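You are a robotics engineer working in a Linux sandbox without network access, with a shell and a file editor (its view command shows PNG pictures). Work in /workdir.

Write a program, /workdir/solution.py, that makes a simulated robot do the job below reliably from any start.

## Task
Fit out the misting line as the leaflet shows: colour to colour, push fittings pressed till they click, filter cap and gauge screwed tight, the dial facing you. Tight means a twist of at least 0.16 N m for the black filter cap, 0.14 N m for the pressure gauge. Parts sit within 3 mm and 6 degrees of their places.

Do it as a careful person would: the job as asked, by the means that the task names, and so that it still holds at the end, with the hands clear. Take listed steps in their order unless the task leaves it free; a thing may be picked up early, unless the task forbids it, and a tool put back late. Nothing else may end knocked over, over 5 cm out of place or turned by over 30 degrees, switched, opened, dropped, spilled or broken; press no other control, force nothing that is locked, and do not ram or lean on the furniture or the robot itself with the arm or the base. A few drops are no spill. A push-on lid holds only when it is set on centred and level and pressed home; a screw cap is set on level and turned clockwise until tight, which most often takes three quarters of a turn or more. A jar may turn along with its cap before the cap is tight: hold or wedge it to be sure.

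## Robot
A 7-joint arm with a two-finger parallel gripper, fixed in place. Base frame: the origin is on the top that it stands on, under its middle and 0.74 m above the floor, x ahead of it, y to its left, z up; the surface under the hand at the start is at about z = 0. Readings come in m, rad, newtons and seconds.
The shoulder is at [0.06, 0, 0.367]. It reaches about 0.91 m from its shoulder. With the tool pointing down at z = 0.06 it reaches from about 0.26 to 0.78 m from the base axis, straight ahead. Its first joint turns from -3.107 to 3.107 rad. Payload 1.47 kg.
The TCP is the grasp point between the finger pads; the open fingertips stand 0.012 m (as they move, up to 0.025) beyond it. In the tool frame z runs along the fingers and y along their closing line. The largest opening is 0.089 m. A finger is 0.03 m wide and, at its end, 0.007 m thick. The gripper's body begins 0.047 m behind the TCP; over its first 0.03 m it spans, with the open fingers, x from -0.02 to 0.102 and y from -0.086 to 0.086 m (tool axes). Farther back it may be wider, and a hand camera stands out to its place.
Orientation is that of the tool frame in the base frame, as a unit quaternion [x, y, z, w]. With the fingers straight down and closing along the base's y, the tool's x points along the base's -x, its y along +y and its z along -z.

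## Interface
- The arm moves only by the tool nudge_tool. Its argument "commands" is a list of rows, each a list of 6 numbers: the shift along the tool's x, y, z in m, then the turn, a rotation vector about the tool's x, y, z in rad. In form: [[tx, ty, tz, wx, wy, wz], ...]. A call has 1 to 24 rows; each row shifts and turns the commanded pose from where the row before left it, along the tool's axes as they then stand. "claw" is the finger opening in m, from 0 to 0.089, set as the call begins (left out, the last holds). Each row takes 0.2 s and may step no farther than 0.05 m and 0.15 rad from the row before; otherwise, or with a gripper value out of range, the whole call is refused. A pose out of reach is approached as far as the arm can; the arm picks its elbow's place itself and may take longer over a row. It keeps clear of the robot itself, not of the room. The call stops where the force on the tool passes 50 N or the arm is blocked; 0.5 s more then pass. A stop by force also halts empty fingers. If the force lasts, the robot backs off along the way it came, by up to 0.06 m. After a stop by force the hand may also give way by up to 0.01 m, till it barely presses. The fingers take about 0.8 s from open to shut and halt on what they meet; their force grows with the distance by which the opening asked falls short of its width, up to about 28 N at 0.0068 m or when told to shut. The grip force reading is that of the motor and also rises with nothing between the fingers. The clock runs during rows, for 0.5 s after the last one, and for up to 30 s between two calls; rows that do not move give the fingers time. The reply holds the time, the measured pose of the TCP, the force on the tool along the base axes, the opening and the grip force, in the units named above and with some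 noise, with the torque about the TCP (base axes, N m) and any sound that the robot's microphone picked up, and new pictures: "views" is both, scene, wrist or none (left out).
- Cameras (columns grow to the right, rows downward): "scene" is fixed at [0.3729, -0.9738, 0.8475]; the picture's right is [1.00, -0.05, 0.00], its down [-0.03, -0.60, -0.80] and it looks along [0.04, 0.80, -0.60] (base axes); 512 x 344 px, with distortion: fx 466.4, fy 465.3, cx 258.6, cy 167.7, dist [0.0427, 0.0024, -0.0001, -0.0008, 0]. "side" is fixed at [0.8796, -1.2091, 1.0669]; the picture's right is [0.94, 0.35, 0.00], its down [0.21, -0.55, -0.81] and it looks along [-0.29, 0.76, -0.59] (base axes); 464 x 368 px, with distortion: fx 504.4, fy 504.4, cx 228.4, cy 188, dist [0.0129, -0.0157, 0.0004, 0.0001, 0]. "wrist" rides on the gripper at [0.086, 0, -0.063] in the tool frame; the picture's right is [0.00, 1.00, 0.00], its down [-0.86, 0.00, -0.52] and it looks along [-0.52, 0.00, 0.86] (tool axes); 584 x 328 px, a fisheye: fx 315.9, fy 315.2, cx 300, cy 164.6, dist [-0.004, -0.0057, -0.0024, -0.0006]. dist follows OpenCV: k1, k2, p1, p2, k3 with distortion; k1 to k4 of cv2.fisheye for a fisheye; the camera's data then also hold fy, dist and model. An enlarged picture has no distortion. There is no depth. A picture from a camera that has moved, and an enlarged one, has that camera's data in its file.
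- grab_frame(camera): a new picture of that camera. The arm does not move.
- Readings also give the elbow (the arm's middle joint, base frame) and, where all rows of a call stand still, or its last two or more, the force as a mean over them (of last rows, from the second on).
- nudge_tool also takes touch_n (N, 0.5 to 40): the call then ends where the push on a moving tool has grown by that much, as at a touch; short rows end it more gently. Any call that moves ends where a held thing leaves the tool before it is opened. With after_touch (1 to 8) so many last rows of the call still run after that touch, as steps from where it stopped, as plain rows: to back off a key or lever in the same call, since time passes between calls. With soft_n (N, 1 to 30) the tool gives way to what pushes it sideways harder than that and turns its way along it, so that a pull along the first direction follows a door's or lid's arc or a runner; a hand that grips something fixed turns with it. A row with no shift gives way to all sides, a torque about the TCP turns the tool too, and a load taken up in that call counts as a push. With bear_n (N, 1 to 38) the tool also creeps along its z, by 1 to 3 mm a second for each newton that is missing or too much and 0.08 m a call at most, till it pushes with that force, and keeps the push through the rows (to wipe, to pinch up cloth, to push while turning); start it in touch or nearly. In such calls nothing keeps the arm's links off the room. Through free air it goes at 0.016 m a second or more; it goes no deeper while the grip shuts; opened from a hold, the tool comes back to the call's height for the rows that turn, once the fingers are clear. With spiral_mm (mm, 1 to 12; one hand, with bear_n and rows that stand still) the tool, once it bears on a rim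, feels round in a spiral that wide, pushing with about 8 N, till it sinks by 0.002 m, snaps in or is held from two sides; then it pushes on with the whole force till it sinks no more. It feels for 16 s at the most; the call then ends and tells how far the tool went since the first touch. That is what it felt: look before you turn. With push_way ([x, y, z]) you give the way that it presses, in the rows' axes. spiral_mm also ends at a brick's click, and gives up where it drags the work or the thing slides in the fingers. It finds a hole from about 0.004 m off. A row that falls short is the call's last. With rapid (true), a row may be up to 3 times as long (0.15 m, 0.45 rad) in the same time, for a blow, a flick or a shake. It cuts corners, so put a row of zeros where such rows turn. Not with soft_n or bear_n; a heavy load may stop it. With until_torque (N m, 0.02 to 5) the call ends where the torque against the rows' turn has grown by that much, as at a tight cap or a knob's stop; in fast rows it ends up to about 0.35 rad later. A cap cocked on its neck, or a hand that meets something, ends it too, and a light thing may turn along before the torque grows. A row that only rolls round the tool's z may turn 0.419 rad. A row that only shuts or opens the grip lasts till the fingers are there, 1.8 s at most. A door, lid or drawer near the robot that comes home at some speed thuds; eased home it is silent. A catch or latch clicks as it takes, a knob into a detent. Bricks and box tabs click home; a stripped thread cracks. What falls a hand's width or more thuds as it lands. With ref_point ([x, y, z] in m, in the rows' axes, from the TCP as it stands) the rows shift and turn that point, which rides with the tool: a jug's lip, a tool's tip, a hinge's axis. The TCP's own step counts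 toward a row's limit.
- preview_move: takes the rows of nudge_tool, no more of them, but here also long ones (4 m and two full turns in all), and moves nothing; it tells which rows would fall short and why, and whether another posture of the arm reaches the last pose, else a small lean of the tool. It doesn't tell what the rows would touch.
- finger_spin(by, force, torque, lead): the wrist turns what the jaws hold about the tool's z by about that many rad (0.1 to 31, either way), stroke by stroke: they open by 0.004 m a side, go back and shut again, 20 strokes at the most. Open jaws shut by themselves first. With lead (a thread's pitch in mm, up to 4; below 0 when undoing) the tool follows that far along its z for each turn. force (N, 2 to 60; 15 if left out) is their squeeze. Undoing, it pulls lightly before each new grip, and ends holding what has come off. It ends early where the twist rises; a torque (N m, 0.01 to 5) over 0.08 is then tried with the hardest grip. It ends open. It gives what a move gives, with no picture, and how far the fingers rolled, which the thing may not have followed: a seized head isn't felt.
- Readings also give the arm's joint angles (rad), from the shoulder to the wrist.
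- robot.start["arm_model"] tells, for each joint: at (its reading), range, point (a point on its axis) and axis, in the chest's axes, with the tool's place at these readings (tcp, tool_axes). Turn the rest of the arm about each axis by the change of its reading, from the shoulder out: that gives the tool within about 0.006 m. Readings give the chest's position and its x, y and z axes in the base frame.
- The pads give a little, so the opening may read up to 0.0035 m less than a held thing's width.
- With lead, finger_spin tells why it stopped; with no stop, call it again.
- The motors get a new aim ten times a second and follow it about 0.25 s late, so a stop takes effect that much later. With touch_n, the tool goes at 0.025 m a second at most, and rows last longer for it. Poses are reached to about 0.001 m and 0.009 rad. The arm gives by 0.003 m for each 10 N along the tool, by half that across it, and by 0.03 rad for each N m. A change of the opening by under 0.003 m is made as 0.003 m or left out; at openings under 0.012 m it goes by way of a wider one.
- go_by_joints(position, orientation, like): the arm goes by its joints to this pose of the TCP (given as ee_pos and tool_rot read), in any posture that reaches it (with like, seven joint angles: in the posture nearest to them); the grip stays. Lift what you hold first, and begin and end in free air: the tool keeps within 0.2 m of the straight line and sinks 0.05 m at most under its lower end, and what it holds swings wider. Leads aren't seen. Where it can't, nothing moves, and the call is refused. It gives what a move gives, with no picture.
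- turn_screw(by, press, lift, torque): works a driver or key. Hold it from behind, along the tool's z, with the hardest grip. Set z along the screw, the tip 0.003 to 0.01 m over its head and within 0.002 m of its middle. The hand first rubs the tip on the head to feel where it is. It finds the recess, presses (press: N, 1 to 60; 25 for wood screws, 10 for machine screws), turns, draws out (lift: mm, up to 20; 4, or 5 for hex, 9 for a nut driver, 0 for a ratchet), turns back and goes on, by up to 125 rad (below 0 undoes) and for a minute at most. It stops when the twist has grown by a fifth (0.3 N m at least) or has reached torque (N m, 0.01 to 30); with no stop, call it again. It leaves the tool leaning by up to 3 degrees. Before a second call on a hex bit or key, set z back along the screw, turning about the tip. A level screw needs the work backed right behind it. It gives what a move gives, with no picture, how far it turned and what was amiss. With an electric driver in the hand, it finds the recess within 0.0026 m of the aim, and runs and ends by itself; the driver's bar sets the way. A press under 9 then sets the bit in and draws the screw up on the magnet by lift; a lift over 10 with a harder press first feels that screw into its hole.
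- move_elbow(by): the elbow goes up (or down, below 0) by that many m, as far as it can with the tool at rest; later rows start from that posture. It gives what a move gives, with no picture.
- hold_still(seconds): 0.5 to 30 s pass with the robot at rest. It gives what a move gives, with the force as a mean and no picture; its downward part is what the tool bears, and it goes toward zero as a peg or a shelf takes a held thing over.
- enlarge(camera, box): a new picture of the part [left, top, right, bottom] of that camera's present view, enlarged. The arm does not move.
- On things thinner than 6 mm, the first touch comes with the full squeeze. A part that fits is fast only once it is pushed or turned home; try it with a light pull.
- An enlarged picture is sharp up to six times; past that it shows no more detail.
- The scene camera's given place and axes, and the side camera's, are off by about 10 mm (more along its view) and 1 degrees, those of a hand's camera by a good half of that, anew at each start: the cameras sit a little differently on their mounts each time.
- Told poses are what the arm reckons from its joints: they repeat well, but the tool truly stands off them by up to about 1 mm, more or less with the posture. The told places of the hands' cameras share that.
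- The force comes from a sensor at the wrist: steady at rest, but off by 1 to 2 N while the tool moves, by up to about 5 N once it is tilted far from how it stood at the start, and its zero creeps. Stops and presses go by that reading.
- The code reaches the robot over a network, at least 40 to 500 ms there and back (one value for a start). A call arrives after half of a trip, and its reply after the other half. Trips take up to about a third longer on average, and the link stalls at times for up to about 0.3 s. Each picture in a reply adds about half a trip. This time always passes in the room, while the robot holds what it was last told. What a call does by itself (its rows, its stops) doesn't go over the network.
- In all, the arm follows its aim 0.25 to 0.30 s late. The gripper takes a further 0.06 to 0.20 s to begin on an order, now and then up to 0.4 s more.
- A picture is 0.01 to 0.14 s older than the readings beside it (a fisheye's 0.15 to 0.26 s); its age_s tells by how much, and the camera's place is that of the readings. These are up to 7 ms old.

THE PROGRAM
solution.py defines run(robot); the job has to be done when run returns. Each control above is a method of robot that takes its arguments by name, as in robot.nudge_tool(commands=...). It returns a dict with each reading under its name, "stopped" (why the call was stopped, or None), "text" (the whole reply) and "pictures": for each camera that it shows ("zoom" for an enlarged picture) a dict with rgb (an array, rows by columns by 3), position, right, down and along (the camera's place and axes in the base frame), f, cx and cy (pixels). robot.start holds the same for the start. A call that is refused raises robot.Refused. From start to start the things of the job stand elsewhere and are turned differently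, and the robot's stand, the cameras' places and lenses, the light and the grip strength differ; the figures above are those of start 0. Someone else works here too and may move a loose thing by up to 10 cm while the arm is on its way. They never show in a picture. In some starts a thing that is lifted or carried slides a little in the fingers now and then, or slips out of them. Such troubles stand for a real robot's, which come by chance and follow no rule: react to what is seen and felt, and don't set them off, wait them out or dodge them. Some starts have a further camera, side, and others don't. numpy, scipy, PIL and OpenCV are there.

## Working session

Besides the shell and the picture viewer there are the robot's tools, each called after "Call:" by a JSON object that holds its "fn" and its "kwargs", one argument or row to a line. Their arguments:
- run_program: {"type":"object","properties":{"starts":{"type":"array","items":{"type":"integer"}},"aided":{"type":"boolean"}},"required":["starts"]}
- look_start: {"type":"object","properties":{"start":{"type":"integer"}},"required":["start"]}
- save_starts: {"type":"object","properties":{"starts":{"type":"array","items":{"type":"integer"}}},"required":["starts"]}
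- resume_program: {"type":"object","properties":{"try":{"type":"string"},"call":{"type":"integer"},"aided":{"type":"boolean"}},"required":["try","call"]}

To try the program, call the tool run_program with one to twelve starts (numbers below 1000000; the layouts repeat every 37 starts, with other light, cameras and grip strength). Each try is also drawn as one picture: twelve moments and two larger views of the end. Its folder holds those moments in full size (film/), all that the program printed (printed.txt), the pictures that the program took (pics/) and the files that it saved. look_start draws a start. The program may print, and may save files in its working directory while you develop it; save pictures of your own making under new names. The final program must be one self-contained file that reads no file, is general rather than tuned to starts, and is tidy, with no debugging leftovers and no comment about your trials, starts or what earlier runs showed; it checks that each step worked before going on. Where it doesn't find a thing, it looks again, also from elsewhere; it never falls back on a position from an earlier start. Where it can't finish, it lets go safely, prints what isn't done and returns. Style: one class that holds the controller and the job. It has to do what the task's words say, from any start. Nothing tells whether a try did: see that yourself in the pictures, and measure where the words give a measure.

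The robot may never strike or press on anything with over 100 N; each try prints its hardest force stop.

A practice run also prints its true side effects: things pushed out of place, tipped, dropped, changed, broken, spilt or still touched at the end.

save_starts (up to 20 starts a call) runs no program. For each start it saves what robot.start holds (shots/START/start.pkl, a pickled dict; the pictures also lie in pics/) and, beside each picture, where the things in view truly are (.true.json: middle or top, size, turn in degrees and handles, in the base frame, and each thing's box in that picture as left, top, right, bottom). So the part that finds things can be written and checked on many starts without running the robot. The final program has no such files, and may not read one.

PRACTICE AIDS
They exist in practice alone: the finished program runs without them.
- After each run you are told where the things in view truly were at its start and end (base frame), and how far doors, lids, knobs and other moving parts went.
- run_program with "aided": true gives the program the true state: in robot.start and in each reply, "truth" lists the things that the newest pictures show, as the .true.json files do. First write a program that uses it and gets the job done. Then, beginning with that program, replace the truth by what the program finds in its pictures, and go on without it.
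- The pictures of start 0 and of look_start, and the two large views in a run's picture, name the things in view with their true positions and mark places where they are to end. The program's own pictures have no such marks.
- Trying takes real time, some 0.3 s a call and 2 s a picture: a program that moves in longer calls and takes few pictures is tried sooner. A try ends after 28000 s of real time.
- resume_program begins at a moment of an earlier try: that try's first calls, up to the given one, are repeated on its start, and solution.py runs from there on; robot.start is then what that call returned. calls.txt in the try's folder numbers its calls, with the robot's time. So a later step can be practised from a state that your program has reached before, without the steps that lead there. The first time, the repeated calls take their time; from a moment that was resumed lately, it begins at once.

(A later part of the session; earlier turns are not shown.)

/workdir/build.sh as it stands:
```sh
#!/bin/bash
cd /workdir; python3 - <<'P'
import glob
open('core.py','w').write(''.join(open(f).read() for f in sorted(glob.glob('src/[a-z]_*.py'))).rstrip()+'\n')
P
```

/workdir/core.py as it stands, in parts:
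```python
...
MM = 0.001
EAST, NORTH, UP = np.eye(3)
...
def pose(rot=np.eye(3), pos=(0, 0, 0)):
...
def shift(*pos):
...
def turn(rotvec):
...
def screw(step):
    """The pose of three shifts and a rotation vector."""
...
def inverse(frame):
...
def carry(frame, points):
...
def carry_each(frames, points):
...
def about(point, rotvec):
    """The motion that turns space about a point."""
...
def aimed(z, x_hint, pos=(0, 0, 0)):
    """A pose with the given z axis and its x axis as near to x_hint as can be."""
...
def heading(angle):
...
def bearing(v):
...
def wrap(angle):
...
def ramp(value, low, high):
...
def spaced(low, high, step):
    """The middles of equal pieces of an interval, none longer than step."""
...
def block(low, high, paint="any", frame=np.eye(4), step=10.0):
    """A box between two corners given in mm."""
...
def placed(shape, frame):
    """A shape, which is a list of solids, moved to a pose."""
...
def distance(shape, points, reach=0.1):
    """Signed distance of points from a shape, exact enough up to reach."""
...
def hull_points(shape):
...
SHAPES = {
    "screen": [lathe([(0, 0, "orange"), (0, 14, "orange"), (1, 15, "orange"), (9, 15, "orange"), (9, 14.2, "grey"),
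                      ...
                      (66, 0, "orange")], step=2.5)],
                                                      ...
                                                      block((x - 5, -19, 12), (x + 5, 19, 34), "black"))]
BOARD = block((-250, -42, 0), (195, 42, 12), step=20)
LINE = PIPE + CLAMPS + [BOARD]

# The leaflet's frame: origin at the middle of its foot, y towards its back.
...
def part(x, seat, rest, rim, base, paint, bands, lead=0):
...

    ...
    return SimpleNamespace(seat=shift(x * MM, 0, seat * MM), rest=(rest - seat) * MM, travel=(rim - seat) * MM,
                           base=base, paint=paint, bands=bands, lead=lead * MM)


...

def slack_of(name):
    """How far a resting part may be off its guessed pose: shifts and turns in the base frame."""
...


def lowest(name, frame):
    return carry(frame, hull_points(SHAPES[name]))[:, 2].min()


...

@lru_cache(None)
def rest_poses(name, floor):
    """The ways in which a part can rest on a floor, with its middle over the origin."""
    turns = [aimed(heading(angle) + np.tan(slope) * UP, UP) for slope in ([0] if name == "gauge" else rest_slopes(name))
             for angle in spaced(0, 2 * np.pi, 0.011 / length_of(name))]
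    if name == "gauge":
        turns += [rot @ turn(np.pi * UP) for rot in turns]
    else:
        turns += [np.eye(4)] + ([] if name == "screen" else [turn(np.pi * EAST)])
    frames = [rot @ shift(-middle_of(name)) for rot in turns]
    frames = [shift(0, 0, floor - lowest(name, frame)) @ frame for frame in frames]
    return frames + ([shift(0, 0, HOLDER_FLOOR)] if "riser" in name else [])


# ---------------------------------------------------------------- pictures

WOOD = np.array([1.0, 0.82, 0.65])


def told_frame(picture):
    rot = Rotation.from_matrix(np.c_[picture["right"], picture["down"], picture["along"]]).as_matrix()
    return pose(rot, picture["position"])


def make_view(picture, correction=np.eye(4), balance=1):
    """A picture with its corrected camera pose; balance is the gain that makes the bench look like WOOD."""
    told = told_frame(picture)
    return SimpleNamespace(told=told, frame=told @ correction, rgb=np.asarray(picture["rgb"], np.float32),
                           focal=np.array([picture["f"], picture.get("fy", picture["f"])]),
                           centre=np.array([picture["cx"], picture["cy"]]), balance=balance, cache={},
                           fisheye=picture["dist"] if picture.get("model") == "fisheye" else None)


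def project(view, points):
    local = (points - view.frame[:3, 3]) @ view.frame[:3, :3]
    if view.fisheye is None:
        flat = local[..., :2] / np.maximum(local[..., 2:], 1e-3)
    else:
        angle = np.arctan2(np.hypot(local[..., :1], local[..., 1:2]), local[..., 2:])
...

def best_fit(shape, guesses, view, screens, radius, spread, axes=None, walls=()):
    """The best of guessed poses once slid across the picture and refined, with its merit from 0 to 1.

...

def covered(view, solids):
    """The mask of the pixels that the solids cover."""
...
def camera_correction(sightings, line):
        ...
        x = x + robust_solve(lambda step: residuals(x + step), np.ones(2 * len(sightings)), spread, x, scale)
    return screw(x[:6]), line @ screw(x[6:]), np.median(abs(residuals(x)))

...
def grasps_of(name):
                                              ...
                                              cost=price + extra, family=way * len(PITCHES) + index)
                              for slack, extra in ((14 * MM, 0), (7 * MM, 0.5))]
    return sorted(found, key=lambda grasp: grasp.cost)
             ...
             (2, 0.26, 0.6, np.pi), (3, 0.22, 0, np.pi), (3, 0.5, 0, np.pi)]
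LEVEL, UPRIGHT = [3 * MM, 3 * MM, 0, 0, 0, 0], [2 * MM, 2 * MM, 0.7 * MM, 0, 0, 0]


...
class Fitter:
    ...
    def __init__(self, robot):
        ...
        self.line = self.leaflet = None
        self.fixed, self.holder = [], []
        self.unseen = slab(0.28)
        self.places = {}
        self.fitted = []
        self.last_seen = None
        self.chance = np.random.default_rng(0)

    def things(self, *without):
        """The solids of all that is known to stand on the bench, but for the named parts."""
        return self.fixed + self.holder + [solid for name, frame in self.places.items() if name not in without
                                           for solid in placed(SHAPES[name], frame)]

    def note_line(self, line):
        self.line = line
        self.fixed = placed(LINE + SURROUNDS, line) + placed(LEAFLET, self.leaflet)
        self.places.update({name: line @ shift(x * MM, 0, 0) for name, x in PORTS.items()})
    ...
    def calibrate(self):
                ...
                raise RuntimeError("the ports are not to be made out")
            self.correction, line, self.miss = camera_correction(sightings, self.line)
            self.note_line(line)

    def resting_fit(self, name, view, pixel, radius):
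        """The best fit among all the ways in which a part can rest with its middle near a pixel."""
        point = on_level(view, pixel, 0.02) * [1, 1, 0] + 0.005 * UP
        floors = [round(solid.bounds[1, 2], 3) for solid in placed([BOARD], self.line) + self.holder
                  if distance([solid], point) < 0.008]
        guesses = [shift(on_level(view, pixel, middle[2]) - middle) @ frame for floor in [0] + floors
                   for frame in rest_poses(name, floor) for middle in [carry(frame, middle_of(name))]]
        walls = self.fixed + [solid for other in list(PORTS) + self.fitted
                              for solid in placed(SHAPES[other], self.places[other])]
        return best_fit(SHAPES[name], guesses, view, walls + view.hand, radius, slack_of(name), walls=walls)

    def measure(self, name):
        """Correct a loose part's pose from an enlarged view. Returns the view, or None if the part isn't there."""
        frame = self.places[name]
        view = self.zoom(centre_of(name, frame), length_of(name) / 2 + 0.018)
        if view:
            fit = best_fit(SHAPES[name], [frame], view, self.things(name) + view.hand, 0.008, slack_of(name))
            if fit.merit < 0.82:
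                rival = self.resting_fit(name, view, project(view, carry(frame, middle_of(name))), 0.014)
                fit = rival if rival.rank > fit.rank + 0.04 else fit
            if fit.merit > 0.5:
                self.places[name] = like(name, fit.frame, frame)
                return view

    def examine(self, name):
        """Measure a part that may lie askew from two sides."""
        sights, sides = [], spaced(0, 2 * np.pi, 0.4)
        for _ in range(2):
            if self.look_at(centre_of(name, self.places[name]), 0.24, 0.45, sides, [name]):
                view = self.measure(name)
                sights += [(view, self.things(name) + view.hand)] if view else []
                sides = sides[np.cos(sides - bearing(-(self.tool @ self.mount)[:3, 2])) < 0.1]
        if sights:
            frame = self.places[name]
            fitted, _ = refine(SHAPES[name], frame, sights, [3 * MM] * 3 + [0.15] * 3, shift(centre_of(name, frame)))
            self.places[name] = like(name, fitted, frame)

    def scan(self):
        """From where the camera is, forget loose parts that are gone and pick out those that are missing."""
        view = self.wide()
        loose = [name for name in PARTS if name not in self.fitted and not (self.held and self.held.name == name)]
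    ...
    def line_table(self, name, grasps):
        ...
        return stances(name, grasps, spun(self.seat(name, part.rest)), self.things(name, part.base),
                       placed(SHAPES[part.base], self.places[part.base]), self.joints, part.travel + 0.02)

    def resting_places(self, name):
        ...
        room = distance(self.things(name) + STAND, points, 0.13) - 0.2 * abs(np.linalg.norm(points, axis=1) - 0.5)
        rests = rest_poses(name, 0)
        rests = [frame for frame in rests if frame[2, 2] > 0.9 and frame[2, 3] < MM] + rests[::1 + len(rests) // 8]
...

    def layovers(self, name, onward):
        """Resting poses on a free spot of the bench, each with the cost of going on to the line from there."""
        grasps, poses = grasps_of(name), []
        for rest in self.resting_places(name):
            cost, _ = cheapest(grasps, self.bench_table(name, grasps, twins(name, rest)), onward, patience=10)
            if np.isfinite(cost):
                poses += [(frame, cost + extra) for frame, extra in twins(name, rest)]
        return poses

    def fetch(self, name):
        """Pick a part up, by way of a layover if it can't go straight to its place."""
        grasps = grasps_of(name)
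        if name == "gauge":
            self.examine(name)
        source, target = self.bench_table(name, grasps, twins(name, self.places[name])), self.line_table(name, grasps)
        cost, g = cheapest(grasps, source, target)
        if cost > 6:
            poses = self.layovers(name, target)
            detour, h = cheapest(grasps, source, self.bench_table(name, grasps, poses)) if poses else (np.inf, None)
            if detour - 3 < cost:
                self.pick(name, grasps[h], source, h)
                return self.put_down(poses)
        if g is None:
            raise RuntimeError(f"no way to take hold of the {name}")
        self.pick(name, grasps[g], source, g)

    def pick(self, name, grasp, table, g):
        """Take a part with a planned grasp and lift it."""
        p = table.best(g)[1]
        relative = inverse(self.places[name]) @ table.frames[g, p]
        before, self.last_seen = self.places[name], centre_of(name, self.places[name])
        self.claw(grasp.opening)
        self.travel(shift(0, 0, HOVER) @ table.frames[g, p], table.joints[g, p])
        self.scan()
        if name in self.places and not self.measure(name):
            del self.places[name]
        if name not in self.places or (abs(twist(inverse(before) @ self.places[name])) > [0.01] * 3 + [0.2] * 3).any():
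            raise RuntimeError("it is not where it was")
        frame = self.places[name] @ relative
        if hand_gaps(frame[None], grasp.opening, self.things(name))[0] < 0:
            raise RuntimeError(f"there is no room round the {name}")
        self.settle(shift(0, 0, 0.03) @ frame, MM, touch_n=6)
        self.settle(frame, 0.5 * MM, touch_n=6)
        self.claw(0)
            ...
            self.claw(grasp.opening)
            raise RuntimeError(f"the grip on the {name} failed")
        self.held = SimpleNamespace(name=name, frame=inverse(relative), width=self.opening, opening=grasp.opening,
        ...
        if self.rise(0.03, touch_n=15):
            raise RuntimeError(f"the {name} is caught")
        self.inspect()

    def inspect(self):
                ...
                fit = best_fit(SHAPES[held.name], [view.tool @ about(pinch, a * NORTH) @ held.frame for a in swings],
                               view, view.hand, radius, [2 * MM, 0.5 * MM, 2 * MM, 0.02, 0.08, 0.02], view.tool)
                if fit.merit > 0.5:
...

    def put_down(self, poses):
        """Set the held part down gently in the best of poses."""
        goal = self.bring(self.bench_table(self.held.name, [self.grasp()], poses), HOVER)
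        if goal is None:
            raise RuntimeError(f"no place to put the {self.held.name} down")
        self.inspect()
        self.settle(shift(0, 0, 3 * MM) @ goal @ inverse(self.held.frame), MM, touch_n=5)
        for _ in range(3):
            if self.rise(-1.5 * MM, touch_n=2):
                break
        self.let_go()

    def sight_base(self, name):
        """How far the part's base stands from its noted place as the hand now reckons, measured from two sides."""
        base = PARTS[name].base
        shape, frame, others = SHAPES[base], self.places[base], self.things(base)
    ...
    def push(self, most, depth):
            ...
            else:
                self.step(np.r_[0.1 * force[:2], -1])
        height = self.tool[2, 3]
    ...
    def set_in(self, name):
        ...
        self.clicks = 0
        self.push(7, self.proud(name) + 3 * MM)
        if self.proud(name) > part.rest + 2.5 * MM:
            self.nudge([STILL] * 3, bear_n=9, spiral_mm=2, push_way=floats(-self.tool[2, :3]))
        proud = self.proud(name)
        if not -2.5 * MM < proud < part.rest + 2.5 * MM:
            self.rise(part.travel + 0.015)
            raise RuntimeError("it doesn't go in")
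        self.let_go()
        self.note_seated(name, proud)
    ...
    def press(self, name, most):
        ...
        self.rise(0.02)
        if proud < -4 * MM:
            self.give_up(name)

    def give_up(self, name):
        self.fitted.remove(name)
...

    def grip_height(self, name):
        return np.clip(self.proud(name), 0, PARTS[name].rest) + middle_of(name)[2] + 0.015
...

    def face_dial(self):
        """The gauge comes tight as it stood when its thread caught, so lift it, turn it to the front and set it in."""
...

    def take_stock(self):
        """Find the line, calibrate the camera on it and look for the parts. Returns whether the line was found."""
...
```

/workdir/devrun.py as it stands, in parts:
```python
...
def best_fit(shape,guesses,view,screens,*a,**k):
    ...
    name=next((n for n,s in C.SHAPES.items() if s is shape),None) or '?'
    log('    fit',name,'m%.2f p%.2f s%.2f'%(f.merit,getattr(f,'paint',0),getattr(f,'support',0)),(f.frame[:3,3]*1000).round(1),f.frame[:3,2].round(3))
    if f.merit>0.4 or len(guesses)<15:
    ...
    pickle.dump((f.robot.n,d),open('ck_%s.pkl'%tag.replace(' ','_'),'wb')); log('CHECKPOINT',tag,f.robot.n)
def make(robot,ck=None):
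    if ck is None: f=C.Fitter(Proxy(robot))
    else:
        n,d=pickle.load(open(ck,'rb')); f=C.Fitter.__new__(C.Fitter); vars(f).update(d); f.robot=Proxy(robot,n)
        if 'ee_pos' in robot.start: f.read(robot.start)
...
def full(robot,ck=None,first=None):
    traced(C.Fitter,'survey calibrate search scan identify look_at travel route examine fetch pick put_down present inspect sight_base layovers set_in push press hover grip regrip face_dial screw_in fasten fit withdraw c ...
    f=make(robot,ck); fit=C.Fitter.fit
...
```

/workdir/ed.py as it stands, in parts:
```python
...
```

```bash
cd /workdir && ls shots/7 shots/7/pics; python3 -c "
import json
d=json.load(open('shots/7/pics/000_scene.true.json'))
d=d if isinstance(d,list) else d.get('things',d)
for x in d: print({k:v for k,v in x.items() if k!='box'})
" | cut -c1-220
```

```text
shots/7:
pics
start.pkl

shots/7/pics:
000_scene.json
000_scene.png
000_scene.true.json
000_side.json
000_side.png
000_side.true.json
000_wrist.json
000_wrist.png
000_wrist.true.json
{'name': 'filter screen', 'centre': [0.332, 0.22, 0.033], 'size': [0.03, 0.03, 0.066], 'yaw': 171.0, 'tilt': 0, 'foot_top_z': [0.0, 0.066]}
{'name': 'black filter cap', 'centre': [0.067, 0.269, 0.016], 'size': [0.056, 0.056, 0.032], 'yaw': -8.0, 'tilt': 0, 'foot_top_z': [0.0, 0.032]}
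{'name': 'pressure gauge', 'centre': [0.231, 0.089, 0.017], 'size': [0.044, 0.02, 0.07], 'yaw': -54.0, 'tilt': 105, 'foot_top_z': [-0.002, 0.037]}
{'name': 'red tap knob', 'centre': [0.39, 0.275, 0.013], 'size': [0.036, 0.036, 0.025], 'yaw': -59.0, 'tilt': 0, 'foot_top_z': [0.0, 0.025]}
{'name': 'white bung', 'centre': [0.344, 0.406, 0.013], 'size': [0.022, 0.022, 0.026], 'yaw': 107.0, 'tilt': 0, 'foot_top_z': [0.0, 0.026]}
{'name': 'blue riser', 'centre': [0.462, 0.124, 0.046], 'size': [0.018, 0.018, 0.074], 'yaw': -38.0, 'tilt': 0, 'foot_top_z': [0.009, 0.083]}
{'name': 'yellow riser', 'centre': [0.501, 0.093, 0.056], 'size': [0.018, 0.018, 0.094], 'yaw': -38.0, 'tilt': 0, 'foot_top_z': [0.009, 0.103]}
{'name': 'green riser', 'centre': [0.423, 0.155, 0.066], 'size': [0.018, 0.018, 0.114], 'yaw': -38.0, 'tilt': 0, 'foot_top_z': [0.009, 0.123]}
{'name': 'blue check valve', 'centre': [0.494, 0.212, 0.013], 'size': [0.026, 0.026, 0.037], 'yaw': 116.0, 'tilt': 90, 'foot_top_z': [0.0, 0.026]}
{'name': 'yellow check valve', 'centre': [0.616, -0.238, 0.013], 'size': [0.026, 0.026, 0.037], 'yaw': 137.0, 'tilt': 90, 'foot_top_z': [0.0, 0.026]}
{'name': 'green check valve', 'centre': [0.646, 0.043, 0.013], 'size': [0.026, 0.026, 0.037], 'yaw': 133.0, 'tilt': 90, 'foot_top_z': [0.0, 0.026]}
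{'name': 'blue mist nozzle', 'centre': [0.63, -0.015, 0.009], 'size': [0.018, 0.018, 0.031], 'yaw': -47.0, 'tilt': 90, 'foot_top_z': [0.0, 0.018]}
{'name': 'yellow mist nozzle', 'centre': [0.38, -0.132, 0.009], 'size': [0.018, 0.018, 0.031], 'yaw': -54.0, 'tilt': 90, 'foot_top_z': [0.0, 0.018]}
{'name': 'green mist nozzle', 'centre': [0.319, -0.006, 0.009], 'size': [0.018, 0.018, 0.031], 'yaw': 70.0, 'tilt': 90, 'foot_top_z': [0.0, 0.018]}
{'name': 'riser holder', 'centre': [0.493, 0.099, 0.011], 'size': [0.22, 0.056, 0.022], 'yaw': -38.0, 'tilt': 0, 'foot_top_z': [0.0, 0.022]}
```

```bash
cd /workdir && cat tr.py; python3 - <<'P'
import tr
for s in range(37):
    T=tr.truth(s); out=[]
    for n,x in T.items():
        t=x['tilt']; z=x['centre'][2]
        if 'gauge' in n and (t!=90 or z>0.011): out.append('G t%d z%.0f %s'%(t,z*1000,x['foot_top_z']))
        elif 'gauge' not in n and (t not in (0,90) or (x['foot_top_z'][0]>0.002 and 'riser' not in n)): out.append('%s t%d z%.0f'%(n,t,z*1000))
    print(s,len(T),out)
P
```

```text
import json,glob,pickle
def truth(s):
    T={}
    for f in sorted(glob.glob(f'/workdir/shots/{s}/pics/*.true.json')):
        for t in json.load(open(f))['things']:
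            T[t['name']]=t
    return T
def start(s): return pickle.load(open(f'/workdir/shots/{s}/start.pkl','rb'))
0 16 ['G t90 z21 [0.011, 0.031]']
1 16 ['G t91 z10 [-0.001, 0.02]', 'green mist nozzle t92 z9']
2 16 ['G t91 z10 [-0.001, 0.02]']
3 16 ['G t91 z10 [-0.001, 0.02]']
4 14 ['G t91 z10 [-0.001, 0.02]']
5 16 ['G t91 z10 [-0.001, 0.02]']
6 16 ['G t91 z10 [-0.001, 0.02]']
7 15 ['G t105 z17 [-0.002, 0.037]']
8 15 ['G t90 z21 [0.011, 0.031]']
9 14 ['G t78 z14 [-0.01, 0.039]']
10 16 ['G t91 z10 [-0.001, 0.02]']
11 15 ['G t90 z21 [0.011, 0.031]']
12 16 ['G t91 z22 [0.011, 0.032]']
13 16 ['G t91 z10 [-0.001, 0.02]']
14 16 ['G t91 z10 [-0.001, 0.02]', 'red tap knob t2 z13']
15 16 ['G t91 z10 [-0.001, 0.02]']
16 16 ['G t91 z10 [-0.001, 0.02]']
17 16 ['G t91 z10 [-0.001, 0.02]']
18 16 ['G t91 z10 [-0.001, 0.02]']
19 16 ['G t91 z22 [0.011, 0.032]']
20 16 ['G t77 z14 [-0.011, 0.039]']
21 16 ['G t90 z21 [0.011, 0.031]']
22 16 ['G t91 z10 [-0.001, 0.02]']
23 16 ['G t91 z22 [0.011, 0.032]']
24 16 ['G t91 z10 [-0.001, 0.02]']
25 15 ['G t91 z10 [-0.001, 0.02]']
26 16 ['G t91 z10 [-0.001, 0.02]']
27 16 ['G t91 z10 [-0.001, 0.02]']
28 16 ['G t91 z10 [-0.001, 0.02]']
29 14 ['G t91 z10 [-0.001, 0.02]']
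30 16 ['G t91 z10 [-0.001, 0.02]']
31 16 ['G t91 z10 [-0.001, 0.02]']
32 16 ['G t91 z10 [-0.001, 0.02]']
33 16 ['G t91 z10 [-0.001, 0.02]']
34 16 ['G t105 z18 [-0.004, 0.041]']
35 16 ['G t78 z14 [-0.004, 0.033]']
36 14 ['G t91 z10 [-0.001, 0.02]']
```

```bash
cd /workdir && cp -r src src_025 && python3 - <<'P'
from ed import *
M,V,F='src/c_models.py','src/d_vision.py','src/f_grasps.py'
# ---- models
between('def slack_of(name):','def lowest(','',M)
between('@lru_cache(None)\ndef rest_poses','', '''@lru_cache(None)
def rest_poses(name):
    """The ways in which a part can rest on the bench, with its middle over the origin."""
    slopes = [0] if name == "gauge" else rest_slopes(name)
    turns = [aimed(heading(angle) + np.tan(slope) * UP, UP)
             for slope in slopes for angle in spaced(0, 2 * np.pi, 0.011 / length_of(name))]
    if name == "gauge":
        turns += [rot @ turn(np.pi * UP) for rot in turns]
    else:
        turns += [np.eye(4)] + ([] if name == "screen" else [turn(np.pi * EAST)])
    frames = [rot @ shift(-middle_of(name)) for rot in turns]
    frames = [shift(0, 0, -lowest(name, frame)) @ frame for frame in frames]
    return frames + ([shift(0, 0, HOLDER_FLOOR)] if "riser" in name else [])


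def in_holder(name, frame):
    return "riser" in name and frame[2, 2] > 0.9 and frame[2, 3] > HOLDER_FLOOR / 2


TILTS = np.array(list(itertools.product(np.linspace(-0.42, 0.42, 13), np.linspace(-0.42, 0.42, 13), [0])))


def settled(name, frame, steps):
    """The pose that a part takes when it is let down, from a rest pose, onto the bench and low boxes on it."""
    def lifts(frames):
        points = carry_each(frames, hull_points(SHAPES[name])[::3])
        ground = [step.bounds[1, 2] * (distance([step], points * [1, 1, 0] + MM * UP, MM) < 0) for step in steps]
        return (np.max(ground, axis=0) - points[..., 2]).max(1)

    if in_holder(name, frame) or lifts(frame[None])[0] < MM:
        return frame
    frames = np.array([about(centre_of(name, frame), tilt) @ frame for tilt in TILTS])
    heights = lifts(frames)
    best = np.argmin(heights + 2 * MM * np.linalg.norm(TILTS, axis=1))
    return shift(0, 0, heights[best]) @ frames[best]


''',M)
sub('''LINE = PIPE + CLAMPS + [BOARD]
''','',M)
sub('BOARD = block((-250, -42, 0), (195, 42, 12), step=20)','BOARD = [block((-250, -42, 0), (195, 42, 12), step=20)]',M)
# ---- vision
between('def best_fit(','def covered(','''def best_fit(shape, guesses, view, screens, radius, spread, axes=None, amend=lambda frame: frame):
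    """The best of guessed poses once slid across the picture, amended and refined, with its merit from 0 to 1.

    Without axes the shape rests on something and slides level; with them it slides across the line of sight.
    Poses that amend turns into None are left out, and those that hide much of the shape rank lower.
    """
    middle, tries = shape[-1].bounds.mean(0), []
    for guess in guesses:
        score, slide = slide_search(shape, guess, view, screens, radius)
        point = carry(guess, middle)
        if axes is None:
            move = on_level(view, project(view, point) + slide, point[2]) - point
        else:
            move = view.frame[:3, :2] @ (slide / view.focal) * ((point - view.frame[:3, 3]) @ view.frame[:3, 2])
        tries.append((score, shift(move) @ guess))
    amended = ((score, amend(guess)) for score, guess in sorted(tries, key=lambda entry: -entry[0]) if score > 0.1)
    tries = list(itertools.islice((entry for entry in amended if entry[1] is not None), 5))
    best = SimpleNamespace(merit=0.0, rank=0.0, frame=guesses[0])
    for guess in [guess for score, guess in tries if score > tries[0][0] - 0.15]:
        pivot = pose(np.eye(3) if axes is None else axes[:3, :3], carry(guess, middle))
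        frame, support = refine(shape, guess, [(view, screens)], spread, pivot)
        probes = probes_of(placed(shape, frame), view, screens)
        if probes:
            merit = np.sqrt(support * (0.2 + 0.8 * max(0, probe_scores(view, paint_maps(view), probes.paints)[0])))
            if merit * probes.share ** 0.2 > best.rank:
                best = SimpleNamespace(merit=merit, rank=merit * probes.share ** 0.2, frame=frame)
    return best


''',V)
sub('''    return screw(x[:6]), line @ screw(x[6:]), np.median(abs(residuals(x)))''','''    return screw(x[:6]), line @ screw(x[6:])''',V)
sub('self.correction, line, self.miss = camera','self.correction, line = camera')
# ---- grasps
sub('((14 * MM, 0), (7 * MM, 0.5))','((14 * MM, 0), (7 * MM, 0.5), (4 * MM, 1.3))',F)
# ---- fitter
sub('''LEVEL, UPRIGHT = [3 * MM, 3 * MM, 0, 0, 0, 0], [2 * MM, 2 * MM, 0.7 * MM, 0, 0, 0]
''','''# How far a thing may be off its guessed pose: three shifts and three turns.
LEVEL = [3 * MM, 3 * MM, 0, 0, 0, 0]
UPRIGHT = [2 * MM, 2 * MM, 0.7 * MM, 0, 0, 0]
RESTING = [3 * MM, 3 * MM, 0.3 * MM, 0.01, 0.01, 0.2]
LEANING = [3 * MM, 3 * MM, 3 * MM, 0.12, 0.12, 0.2]
PINCHED = [2 * MM, 0.5 * MM, 2 * MM, 0.02, 0.08, 0.02]
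''')
sub('[2 * MM, 0.5 * MM, 2 * MM, 0.02, 0.08, 0.02], view.tool)','PINCHED, view.tool)')
sub('''        self.fixed, self.holder = [], []
''','''        self.fixed, self.board, self.holder = [], [], []
''')
sub('''        self.last_seen = None
        self.chance''','''        self.last_seen, self.mishaps, self.failed_grasps, self.wound = None, 0, [], False
        self.dial_allowance = 0.07
        self.chance''')
sub('''        return self.fixed + self.holder + [solid for name, frame in self.places.items() if name not in without
                                           for solid in placed(SHAPES[name], frame)]
''','''        return self.fixed + self.board + self.holder + self.solids(set(self.places) - set(without))

    def solids(self, names):
        return [solid for name in sorted(names) for solid in placed(SHAPES[name], self.places[name])]
''')
sub('''        self.line = line
        self.fixed = placed(LINE + SURROUNDS, line)''','''        self.line, self.board = line, placed(BOARD, line)
        self.fixed = placed(PIPE + CLAMPS + SURROUNDS, line)''')
between('    def resting_fit(','    def scan(','''    def resting_fit(self, name, view, pixel, radius):
        """The best fit among all the ways in which a part can rest with its middle near a pixel."""
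        def amend(frame):
            spot, rest = project(view, carry(frame, middle)), frame
            for _ in range(3):
                move = on_level(view, spot, carry(rest, middle)[2]) - carry(frame, middle)
                rest = settled(name, shift(move * [1, 1, 0]) @ frame, self.board + self.holder)
            if distance(walls, carry(rest, hull_points(SHAPES[name])[::7]), MM).min() > -4 * MM:
                return rest

        middle, walls = middle_of(name), self.fixed + self.solids(list(PORTS) + self.fitted)
        guesses = [shift(on_level(view, pixel, carry(frame, middle)[2]) - carry(frame, middle)) @ frame
                   for frame in rest_poses(name)]
        spread = LEANING if name == "gauge" else RESTING
        return best_fit(SHAPES[name], guesses, view, walls + view.hand, radius, spread, amend=amend)

    def measure(self, name):
        """Correct a loose part's pose from an enlarged view. Returns the view, or None if the part isn't there."""
        frame = self.places[name]
        view = self.zoom(centre_of(name, frame), length_of(name) / 2 + 0.018)
        if view:
            fit = best_fit(SHAPES[name], [frame], view, self.things(name) + view.hand, 0.008, RESTING)
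            if fit.merit < 0.82:
                rival = self.resting_fit(name, view, project(view, carry(frame, middle_of(name))), 0.014)
                fit = rival if rival.rank > fit.rank + 0.04 else fit
            if fit.merit > 0.5:
                self.places[name] = like(name, fit.frame, frame)
                return view

    def leans(self, name):
        """Whether a loose part may rest on something other than the bench."""
        frame = self.places[name]
        gap = distance(self.things(name), carry(frame, hull_points(SHAPES[name])[::3]), 2 * MM).min()
        return gap < 2 * MM and not in_holder(name, frame)

    def examine(self, name):
        """Measure a loose part from two sides, for it may lie askew."""
        views, sides = [], spaced(0, 2 * np.pi, 0.4)
        for _ in range(2):
            if self.look_at(centre_of(name, self.places[name]), 0.24, 0.45, sides, [name]):
                views.append(self.measure(name))
                sides = sides[np.cos(sides - bearing(-(self.tool @ self.mount)[:3, 2])) < 0.1]
        if views and not any(views):
            self.lose(name, "it is not where it was")
        if len(views) > 1 and all(views):
            frame, sights = self.places[name], [(view, self.things(name) + view.hand) for view in views]
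            fitted, _ = refine(SHAPES[name], frame, sights, LEANING, shift(centre_of(name, frame)))
            self.places[name] = like(name, fitted, frame)

    def lose(self, name, reason):
        """Forget where a part is, so that it will be looked for."""
        if name in self.fitted:
            self.fitted.remove(name)
        self.last_seen = centre_of(name, self.places.pop(name))
        raise RuntimeError(reason)

''')
between('    def give_up(','    def grip_height(','')
sub('''        if proud < -4 * MM:
            self.give_up(name)''','''        if proud < -4 * MM:
            self.lose(name, "it has come off its base")''')
sub('''            self.give_up(name)''','''            self.lose(name, "it has come off its base")''')
sub('rests = rest_poses(name, 0)','rests = rest_poses(name)')
sub('''                       placed(SHAPES[part.base], self.places[part.base]), self.joints''','''                       self.solids([part.base]), self.joints''')
between('    def layovers(','    def pick(','''    def layovers(self, name, onward):
        """Resting poses on a free spot of the bench, each with the cost of going on to the line from there."""
        grasps, poses = grasps_of(name), []
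        for rest in self.resting_places(name):
            cost, _ = cheapest(grasps, self.bench_table(name, grasps, twins(name, rest)), onward, patience=10)
            poses += [(frame, min(cost, 15) + extra) for frame, extra in twins(name, rest)]
        return poses

    def fetch(self, name):
        """Pick a part up, by way of a layover if it can't go straight to its place."""
        if name == "gauge" or self.mishaps or self.leans(name):
            self.examine(name)
        grasps = [SimpleNamespace(**{**vars(grasp), "cost": grasp.cost + self.failed_grasps.count(grasp.family)})
                  for grasp in grasps_of(name)]
        source, target = self.bench_table(name, grasps, twins(name, self.places[name])), self.line_table(name, grasps)
        cost, g = cheapest(grasps, source, target)
        if cost > 6:
            poses = self.layovers(name, target)
            detour, h = cheapest(grasps, source, self.bench_table(name, grasps, poses))
            if detour - 3 < cost:
                self.pick(name, grasps[h], source, h)
                return self.put_down(poses)
        if g is not None:
            return self.pick(name, grasps[g], source, g)
        if self.mishaps:
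            self.sweep(name)
        raise RuntimeError("there is no room for the fingers")

    def sweep(self, name):
        """Slide a part out into the open with the shut fingertips."""
        things, frame = self.things(name) + STAND, self.places[name]
        frames, ways, cost = sweeps(carry(frame, hull_points(SHAPES[name])[::5]), things)
        if len(frames):
            joints, effort = postures(frames, things, self.joints)
            k = np.argmin(cost + effort)
            if np.isfinite(effort[k]):
                self.travel(shift(0, 0, HOVER) @ frames[k], joints[k])
                self.claw(0)
                self.settle(frames[k], MM, touch_n=6)
                self.glide(shift(ways[k]) @ frames[k], touch_n=8)
                self.rise(HOVER, touch_n=8)
                self.lose(name, "it had to be slid out into the open")

''')
sub('''        frame = self.places[name] @ relative
        if hand_gaps(frame[None], grasp.opening, self.things(name))[0] < 0:
            raise RuntimeError(f"there is no room round the {name}")
''','''        frame = self.places[name] @ relative
        self.failed_grasps.append(grasp.family)
        if hand_gaps(frame[None], grasp.opening, self.things(name))[0] < 0:
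            raise RuntimeError("there is no room for the fingers")
''')
sub('''f"the grip on the {name} failed"''','"the grip has failed"')
sub('''            raise RuntimeError(f"the {name} is caught")
''','''            raise RuntimeError("it is caught")
        self.failed_grasps.pop()
''')
between('    def put_down(','    def sight_base(','''    def put_down(self, poses):
        """Set the held part down gently in the best of poses, or let go just above if the fingers stand out past it."""
        for height in (0, 5 * MM, 12 * MM):
            raised = [(shift(0, 0, height) @ frame, cost) for frame, cost in poses]
            goal = self.bring(self.bench_table(self.held.name, [self.grasp()], raised), HOVER)
            if goal is not None:
                self.inspect()
                self.settle(shift(0, 0, 3 * MM) @ goal @ inverse(self.held.frame), MM, touch_n=5)
                for _ in range(3):
                    if self.rise(-1.5 * MM, touch_n=2):
                        break
                return self.let_go()
        raise RuntimeError("there is no place to put it down")

''')
sub('np.r_[0.1 * force[:2], -1]','np.r_[0.15 * force[:2], -1]')
between('        self.push(7, self.proud(name) + 3 * MM)','        self.let_go()\n        self.note_seated','''        self.push(7, self.proud(name) + 3 * MM)
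        if self.proud(name) > part.rest + 2.5 * MM:
            self.nudge([STILL] * 3, bear_n=14 if part.snaps else 9, spiral_mm=2, push_way=floats(-self.tool[2, :3]))
        proud = self.proud(name)
        if not -2.5 * MM < proud < (part.travel - 4 * MM if part.snaps else part.rest + 2.5 * MM):
            self.rise(part.travel + 0.015)
            raise RuntimeError("it doesn't go in")
''')
sub('''base=base, paint=paint, bands=bands, lead=lead * MM)''','''base=base, paint=paint, bands=bands, lead=lead * MM, snaps=rest > seat and not lead)''',M)
between('    def face_dial(','    def take_stock(','''    def sight_dial(self):
        """Hover over the gauge with the camera on its face or back, and note which way it is turned."""
        frame, halves = self.places["gauge"], np.array([0, np.pi])
        self.hover("gauge", self.grip_height("gauge"), WIDE, bearing(frame[:3, 0]) + halves)
        view = self.zoom(carry(frame, middle_of("gauge")), 0.036)
        guesses = [frame @ turn((half + angle) * UP) for half in halves for angle in (-0.3, 0, 0.3)]
        fit = best_fit(SHAPES["gauge"], guesses, view, self.things("gauge") + view.hand, 3 * MM, STANDING, np.eye(4))
        if fit.merit > 0.5:
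            self.places["gauge"] = aimed(UP, fit.frame[:3, 0], frame[:3, 3])

    def loosen(self, name):
        """Turn the gripped part back until its thread lets it be lifted a little."""
        part = PARTS[name]
        for _ in range(30):
            engaged = 2 * np.pi * max(part.rest - self.proud(name), 0) / part.lead
            if engaged < 6 and not self.rise(5 * MM, touch_n=8):
                return self.note_seated(name, part.rest)
            low, high = self.turning_range(name, self.joints)
            if self.joints[6] - low < 0.3:
                self.regrip(name, high)
            self.roll(name, -min(0.4 + engaged, self.joints[6] - low, 2), part.lead)
        raise RuntimeError("its thread doesn't let go")

    def face_dial(self):
        """The gauge comes tight as it stood when its thread caught, so lift it, turn it to the front and set it in."""
        for _ in range(4):
            error = wrap(bearing(self.tool[:3, 0]) - bearing(self.places["gauge"][:3, 0]))
            self.places["gauge"] = self.places["gauge"] @ turn(wrap(4 * error) / 4 * UP)
            self.loosen("gauge")
            span = self.turning_range("gauge", self.joints)
            self.roll("gauge", np.clip(self.askew() - self.dial_allowance, *np.clip(span - self.joints[6], -2, 2)), 0)
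            self.push(4, 0.012)
            error = self.askew() - self.dial_allowance
            if abs(error) < 0.025:
                return
            if min(self.joints[6] - span[0], span[1] - self.joints[6]) < 0.1:
                self.regrip("gauge", span[int(error < 0)])
        raise RuntimeError("the dial can't be turned to the front")

    def screw_in(self, name):
        """Screw a started part in, stroke by stroke, and tighten it in small steps. A second go begins afresh."""
        if name == "gauge":
            self.sight_dial()
        else:
            self.hover(name, self.grip_height(name), WIDE, spaced(0, 2 * np.pi, 0.53))
        try:
            idle, torque, careful, snug = self.grip(name), 0, 0, 0
            if name == "gauge":
                self.face_dial()
            elif self.wound:
                self.loosen(name)
                self.push(4, 0.012)
            self.wound = True
            low, high = self.turning_range(name, self.joints)
            while self.proud(name) > -3 * PARTS[name].lead:
                if high - self.joints[6] < 0.1 or self.short:
                    idle = self.regrip(name, low)
                    low, high = self.turning_range(name, self.joints)
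                if careful > 0:
                    stopped = self.roll(name, 0.04 if torque < 0.2 else 0.015, PARTS[name].lead)
                else:
                    stopped = self.roll(name, min(high - self.joints[6], 2), PARTS[name].lead, until_torque=0.1)
                torque = self.wrench[5] - idle
                careful, snug = 4 if stopped or torque > 0.06 else careful - 1, snug + (torque > 0.2)
                if torque > TIGHT or snug > 25:
                    return
            raise RuntimeError("it doesn't come tight")
        finally:
            self.claw(WIDE)
            self.rise(0.04)

    def fasten(self, name):
        """Make a started part fast, and check that it is home."""
        part = PARTS[name]
        if part.lead:
            self.screw_in(name)
        self.press(name, 44 if part.snaps and not self.clicks else 6)
        if self.proud(name) > 2.2 * MM or (part.snaps and not self.clicks):
            raise RuntimeError("it isn't home")
        self.note_seated(name, 0)
        if name == "gauge":
            self.sight_dial()
            if abs(self.askew()) > 0.1:
                self.dial_allowance -= np.clip(self.askew() / 2, -0.13, 0.13)
                raise RuntimeError("its dial doesn't face the front")

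    def fit(self, name):
        """Take a part from wherever it is to its place, trying again after mishaps. Returns whether it is fast."""
        self.last_seen, self.mishaps, self.failed_grasps, self.wound = None, 0, [], False
        for _ in range(50):
            try:
                if name in self.fitted:
                    self.fasten(name)
                    return True
                if self.held:
                    self.set_in(name)
                elif name in self.places:
                    self.fetch(name)
                elif not self.search([name], self.last_seen):
                    raise RuntimeError("it is not to be seen")
            except (RuntimeError, self.robot.Refused) as mishap:
                print(f"{name}: {mishap}")
                self.mishaps += 1
                if self.mishaps > 11:
                    break
        return False

''')
sub('PINCHED = [','STANDING = [2 * MM, 2 * MM, MM, 0.02, 0.02, 0.2]\nPINCHED = [')
s=open(F).read().rstrip()+'''


def sweeps(body, obstacles):
    """Ways to slide the points of body into the open with the shut fingertips: tool poses, strokes and costs."""
    tips, found = hull_points(hand_shape(0)[:2]), []
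    middle = (body.min(0) + body.max(0)) / 2 * [1, 1, 0]
    leans = [0 * UP] + [lean * heading(side) for lean in (0.4, 0.8) for side in spaced(0, 2 * np.pi, 1.1)]
    for angle in spaced(0, 2 * np.pi, 0.27):
        ahead = heading(angle)
        path = body + np.linspace(0.005, 0.06, 12)[:, None, None] * ahead
        room = distance(obstacles, path, 0.04).min(1)
        for lean, quarter in itertools.product(leans, range(4)) if room.min() > -1.5 * MM else ():
            frame = aimed(lean - UP, heading(angle + quarter * np.pi / 2))
            points = carry(frame, tips)
            low = points[points[:, 2] < points[:, 2].min() + 0.012]
            back = ((body - middle) @ ahead).min() - ((low - low.mean(0)) @ ahead).max() - 3 * MM
            height = body[:, 2].min() + 2.5 * MM - low[:, 2].min()
            frame = shift(middle + back * ahead - low.mean(0) * [1, 1, 0] + height * UP) @ frame
            moves = [0 * UP, 0.02 * UP, 0.03 * ahead, 0.06 * ahead]
            gap = hand_gaps(np.array([shift(move) @ frame for move in moves]), 0, obstacles).min()
            if gap > MM:
                cost = 6 * ramp(room[-1], 0.04, 0) + ramp(gap, 0.008, 0) + np.linalg.norm(lean)
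                found.append((frame, 0.06 * ahead, cost))
    return [np.array([option[k] for option in found]) for k in range(3)]


'''
open(F,'w').write(s)
P
sed -i "s/ 'm%.2f p%.2f s%.2f'%(f.merit,getattr(f,'paint',0),getattr(f,'support',0))/ 'm%.2f'%f.merit/; s/name,'m%.2f p%.2f s%.2f'%(f.merit,getattr(f,'paint',0),getattr(f,'support',0))/name,'m%.2f'%f.merit/; s/withdraw check_dial/withdraw sight_dial loosen sweep/" devrun.py; ./build.sh; python3 -c "import core"; python3 -m pyflakes core.py 2>/dev/null; grep -n "m%.2f" devrun.py
```

```text
37:    log('    fit',name,'m%.2f'%f.merit,(f.frame[:3,3]*1000).round(1),f.frame[:3,2].round(3))
```

```bash
cd /workdir && python3 - <<'P'
s=open('devrun.py').read()
s=s.replace("vars(f).update(d); f.robot=Proxy(robot,n)","vars(f).update(DEFAULTS); vars(f).update(d); f.note_line(f.line); f.robot=Proxy(robot,n)")
s=s.replace("def make(robot","DEFAULTS=dict(mishaps=0,failed_grasps=[],wound=False,dial_allowance=0.07)\ndef make(robot")
open('devrun.py','w').write(s)
P
cat > ck.py <<'P'
import pickle,numpy as np, core as C
np.set_printoptions(precision=3,suppress=True,linewidth=160)
def load(p):
    n,d=pickle.load(open(p,'rb')); f=C.Fitter.__new__(C.Fitter); vars(f).update(dict(mishaps=0,failed_grasps=[],wound=False,dial_allowance=0.07)); vars(f).update(d); f.note_line(f.line); return f
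P
cat > t19.py <<'P'
import sys,time; from ck import *; from core import *
f=load(sys.argv[1]); name=sys.argv[2]
t=time.time(); G=grasps_of(name); print(len(G),time.time()-t)
a=f.bench_table(name,G,twins(name,f.places[name])); b=f.line_table(name,G)
print('direct',cheapest(G,a,b),'pick only',cheapest(G,a),time.time()-t)
things=f.things(name)+STAND; t=time.time()
fr,ways,cost=sweeps(carry(f.places[name],hull_points(SHAPES[name])[::5]),things); print(len(fr),time.time()-t)
j,e=postures(fr,things,f.joints); print(time.time()-t)
L=inverse(f.line); print((L@f.places[name])[:3,3],(L@f.places[name])[:3,2])
for k in np.argsort(cost+e)[:6]: print('%.2f %.2f'%(cost[k],e[k]),(L@fr[k])[:3,3],(L@fr[k])[:3,2],(L@fr[k])[:3,0],L[:3,:3]@ways[k])
P
python3 t19.py runs/025_start4/ck_blue_nozzle.pkl 'blue nozzle'; grep -n -E "fit gauge|enlarge" runs/025_start7/log.txt | grep -B1 "fit gauge" | head -30; ls runs/025_start7/pics | head -20; ls runs/025_start7/pics | wc -l
```

```text
5868 0.35062265396118164
direct (inf, None) pick only (inf, None) 3.796140432357788
0 1.8783791065216064
151:  #50 enlarge [370, 183, 450, 263]
153:    fit gauge m0.31 p0.43 s0.18 [ 53.8 230.    7.2] [0.11  0.994 0.028]
156:  #51 enlarge [299, 49, 381, 131]
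158:    fit gauge m0.52 p0.51 s0.45 [178.4  57.8  -0.8] [0.851 0.465 0.243]
161:  #52 enlarge [123, 102, 203, 182]
163:    fit gauge m0.21 p0.13 s0.14 [508.7 179.5   6.2] [-0.41   0.91   0.059]
166:  #53 enlarge [77, 1, 157, 81]
168:    fit gauge m0.25 p0.17 s0.18 [668.9  30.3   6. ] [-0.714  0.697  0.071]
--
238:  #68 enlarge [485, 199, 565, 279]
240:    fit gauge m0.51 p0.49 s0.43 [169.3  98.1   5.7] [ 0.936 -0.337  0.098]
--
265:  #74 enlarge [396, 127, 476, 207]
267:    fit gauge m0.49 p0.49 s0.40 [170.8  72.2   0.5] [0.96  0.19  0.208]
269:  #75 enlarge [454, 0, 534, 80]
271:    fit gauge m0.18 p0.27 s0.08 [  64.  -186.1    9.3] [-0.762  0.647 -0.005]
285:  #79 enlarge [474, 221, 554, 301]
287:    fit gauge m0.47 p0.50 s0.36 [199.  128.9  17. ] [ 0.343 -0.93  -0.135]
298:  #83 enlarge [385, 166, 465, 246]
300:    fit gauge m0.56 p0.52 s0.51 [206.4 130.4  18. ] [ 0.238 -0.957 -0.167]
--
455:  #165 enlarge [221, 176, 373, 328]
572:> fit gauge
590:  #256 enlarge [231, 101, 369, 239]
591:    fit gauge m0.58 p0.54 s0.53 [205.6 126.6  20.4] [ 0.299 -0.943 -0.149]
592:    fit gauge m0.57 p0.54 s0.52 [206.5 126.9  20. ] [ 0.28  -0.949 -0.142]
603:  #262 enlarge [232, 101, 370, 239]
604:    fit gauge m0.51 p0.46 s0.46 [206.5 125.8  20.7] [ 0.287 -0.948 -0.135]
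605:    fit gauge m0.45 p0.50 s0.34 [269.9  70.8  12.5] [-0.986  0.164 -0.04 ]
619:  #270 enlarge [184, 139, 373, 328]
000_scene.json
000_scene.png
000_side.json
000_side.png
000_wrist.json
000_wrist.png
008_wrist.json
008_wrist.png
012_wrist.json
012_wrist.png
015_wrist.json
015_wrist.png
020_zoom.json
020_zoom.png
025_zoom.json
025_zoom.png
028_zoom.json
028_zoom.png
033_zoom.json
033_zoom.png
156Traceback (most recent call last):
  File "/workdir/t19.py", line 8, in <module>
    j,e=postures(fr,things,f.joints); print(time.time()-t)
        ~~~~~~~~^^^^^^^^^^^^^^^^^^^^
  File "/workdir/core.py", line 921, in postures
    wrists = carry_each(frames, -0.25 * UP[None])[:, 0]
             ~~~~~~~~~~^^^^^^^^^^^^^^^^^^^^^^^^^^
  File "/workdir/core.py", line 55, in carry_each
    return points @ frames[:, :3, :3].transpose(0, 2, 1) + frames[:, None, :3, 3]
                    ~~~~~~^^^^^^^^^^^
IndexError: too many indices for array: array is 1-dimensional, but 3 were indexed
```

```bash
cd /workdir && cat > t20.py <<'P'
import sys,time; from ck import *; from core import *
f=load(sys.argv[1]); name=sys.argv[2]; L=inverse(f.line)
print((L@f.places[name])[:3,3]*1000,(L@f.places[name])[:3,2],f.places[name][:3,3])
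things=f.things(name)+STAND
body=carry(f.places[name],hull_points(SHAPES[name])[::5]); print(carry(L,body).min(0)*1000,carry(L,body).max(0)*1000,distance(things,body).min())
for o,fr in f.places.items():
    if o!=name and np.linalg.norm(fr[:2,3]-f.places[name][:2,3])<0.12: print('  near',o,(L@fr)[:3,3]*1000)
tips=hull_points(hand_shape(0)[:2]); middle=(body.min(0)+body.max(0))/2*[1,1,0]
leans = [0 * UP] + [lean * heading(side) for lean in (0.4, 0.8) for side in spaced(0, 2 * np.pi, 1.1)]
for angle in spaced(0,2*np.pi,0.27):
    ahead=heading(angle); room=distance(things,body+np.linspace(0.005,0.06,12)[:,None,None]*ahead,0.04).min(1)
    gs=[]
    for lean, quarter in itertools.product(leans, range(4)) if room.min() > -1.5 * MM else ():
            frame = aimed(lean - UP, heading(angle + quarter * np.pi / 2))
            points = carry(frame, tips)
            low = points[points[:, 2] < points[:, 2].min() + 0.012]
            back = ((body - middle) @ ahead).min() - ((low - low.mean(0)) @ ahead).max() - 3 * MM
            height = body[:, 2].min() + 2.5 * MM - low[:, 2].min()
            frame = shift(middle + back * ahead - low.mean(0) * [1, 1, 0] + height * UP) @ frame
            moves = [0 * UP, 0.02 * UP, 0.03 * ahead, 0.06 * ahead]
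            gs.append(hand_gaps(np.array([shift(move) @ frame for move in moves]), 0, things).min())
    print((L[:3,:3]@ahead).round(2),'%.1f %.1f'%(room.min()*1000,room[-1]*1000),(np.sort(gs)[::-1][:4]*1000).round(1))
P
python3 t20.py runs/025_start4/ck_blue_nozzle.pkl 'blue nozzle'; ls runs/025_start4/film | tail -4
```

```text
[ 73.945 -61.377   8.12 ] [-0.947  0.321  0.001] [ 0.408 -0.164  0.009]
[ 42.284 -69.778  -0.877] [ 76.676 -44.358  17.087] 0.0023582015709354698
  near blue port [0. 0. 0.]
  near yellow port [55. -0.  0.]
  near green port [110.  -0.   0.]
  near grey port [160.   0.   0.]
  near green nozzle [ 164.389 -101.751    8.096]
  near bung [160.   0.  54.]
  near blue riser [ 0.  0. 53.]
  near yellow riser [55. -0. 53.]
  near green riser [110.  -0.  53.]
  near blue valve [  0.   0. 116.]
  near yellow valve [ 55.  -0. 136.]
  near green valve [110.  -0. 156.]
[0.61 0.79 0.  ] -6.0 -6.0 []
[0.38 0.92 0.  ] -6.0 -6.0 []
[0.13 0.99 0.  ] -6.0 -6.0 []
[-0.13  0.99  0.  ] -6.0 -6.0 []
[-0.38  0.92  0.  ] -6.0 -6.0 []
[-0.61  0.79  0.  ] -6.0 -6.0 []
[-0.79  0.61  0.  ] -6.0 -6.0 []
[-0.92  0.38  0.  ] -6.0 -6.0 []
[-0.99  0.13  0.  ] -4.7 -4.7 []
[-0.99 -0.13  0.  ] 3.0 10.1 [0.9 0.9 0.3 0.3]
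[-0.92 -0.38  0.  ] 4.3 25.2 [-3.4 -3.4 -3.6 -3.8]
[-0.79 -0.61  0.  ] 5.4 38.8 [-5.4 -5.4 -5.5 -5.6]
[-0.61 -0.79  0.  ] 6.3 40.0 [-5.9 -5.9 -5.9 -5.9]
[-0.38 -0.92  0.  ] 7.0 40.0 [-5.9 -5.9 -5.9 -5.9]
[-0.13 -0.99  0.  ] 7.3 40.0 [-5.7 -5.7 -5.9 -5.9]
[ 0.13 -0.99  0.  ] 7.3 40.0 [-5.9 -6.  -6.  -6. ]
[ 0.38 -0.92  0.  ] 7.0 40.0 [-5.9 -5.9 -5.9 -5.9]
[ 0.61 -0.79  0.  ] 6.3 40.0 [-5.9 -5.9 -5.9 -5.9]
[ 0.79 -0.61  0.  ] 5.4 38.7 [-5.5 -5.8 -5.8 -5.9]
[ 0.92 -0.38  0.  ] 4.3 25.4 [-3.3 -3.5 -3.5 -5.2]
[ 0.99 -0.13  0.  ] 3.0 10.3 [1.  1.  0.6 0.6]
[0.99 0.13 0.  ] -4.5 -4.5 []
[0.92 0.38 0.  ] -6.0 -6.0 []
[0.79 0.61 0.  ] -6.0 -6.0 []
08_867s.png
09_1067s.png
10_1249s.png
11_1459s.png
```

```bash
cd /workdir && python3 - <<'P'
from ed import *
F='src/f_grasps.py'
between('def sweeps(','','''def sweeps(body, obstacles):
    """Ways to slide the points of body into the open with the shut fingertips: tool poses, strokes and costs."""
    tips, middle, found = hull_points(hand_shape(0)[:2]), (body.min(0) + body.max(0)) / 2 * [1, 1, 0], []
    leans = [0 * UP] + [lean * heading(side) for lean in (0.4, 0.8) for side in spaced(0, 2 * np.pi, 1.1)]
    heights = (body[:, 2].min() + 2.5 * MM, max(body[:, 2].max() - 0.012, BOARD[0].bounds[1, 2] + 1.5 * MM))
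    for angle in spaced(0, 2 * np.pi, 0.4):
        ahead = heading(angle)
        room = distance(obstacles, body + np.linspace(0.005, 0.06, 12)[:, None, None] * ahead, 0.04).min(1)
        for height, lean, quarter in itertools.product(heights, leans, range(4)) if room.min() > -1.5 * MM else ():
            frame = aimed(lean - UP, heading(angle + quarter * np.pi / 2))
            points = carry(frame, tips)
            low = points[points[:, 2] < points[:, 2].min() + 6 * MM]
            foot = np.r_[low[:, :2].mean(0), low[:, 2].min()]
            back = ((body[body[:, 2] > height] - middle) @ ahead).min() - ((low - foot) @ ahead).max() - 3 * MM
            frame = shift(middle + back * ahead + height * UP - foot) @ frame
            moves = [0 * UP, 0.02 * UP, 0.03 * ahead, 0.06 * ahead]
            gap = hand_gaps(np.array([shift(move) @ frame for move in moves]), 0, obstacles).min()
            if gap > MM and np.ptp(low[low[:, 2] < foot[2] + 2 * MM], axis=0).max() > 0.01:
                cost = 6 * ramp(room[-1], 0.04, 0) + ramp(gap, 0.008, 0) + np.linalg.norm(lean) + 100 * height
                found.append((frame, 0.06 * ahead, cost))
    return [np.array([option[k] for option in found]) for k in range(3)]


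''',F)
sub('self.glide(shift(ways[k]) @ frames[k], touch_n=8)','self.glide(shift(ways[k]) @ frames[k], touch_n=15)')
P
./build.sh; python3 t19.py runs/025_start4/ck_blue_nozzle.pkl 'blue nozzle'
```

```text
5868 0.38834071159362793
direct (inf, None) pick only (inf, None) 4.050618648529053
26 2.46549391746521
2.501309394836426
[ 0.074 -0.061  0.008] [-0.947  0.321  0.001]
2.47 0.86 [ 0.066 -0.046  0.039] [ 0.097  0.359 -0.928] [ 0.848 -0.518 -0.112] [-0.033 -0.05   0.   ]
2.55 0.92 [ 0.073 -0.041  0.041] [ 0.097  0.359 -0.928] [-0.559 -0.752 -0.349] [-0.033 -0.05   0.   ]
3.01 0.74 [ 0.072 -0.045  0.042] [-0.441  0.443 -0.781] [ 0.709 -0.362 -0.605] [-0.033 -0.05   0.   ]
2.90 0.85 [ 0.063 -0.05   0.038] [ 0.163  0.603 -0.781] [ 0.881 -0.445 -0.16 ] [-0.033 -0.05   0.   ]
3.01 0.83 [ 0.072 -0.045  0.042] [-0.441  0.443 -0.781] [-0.709  0.362  0.605] [-0.033 -0.05   0.   ]
2.90 0.97 [ 0.063 -0.05   0.038] [ 0.163  0.603 -0.781] [-0.881  0.445  0.16 ] [-0.033 -0.05   0.   ]
```

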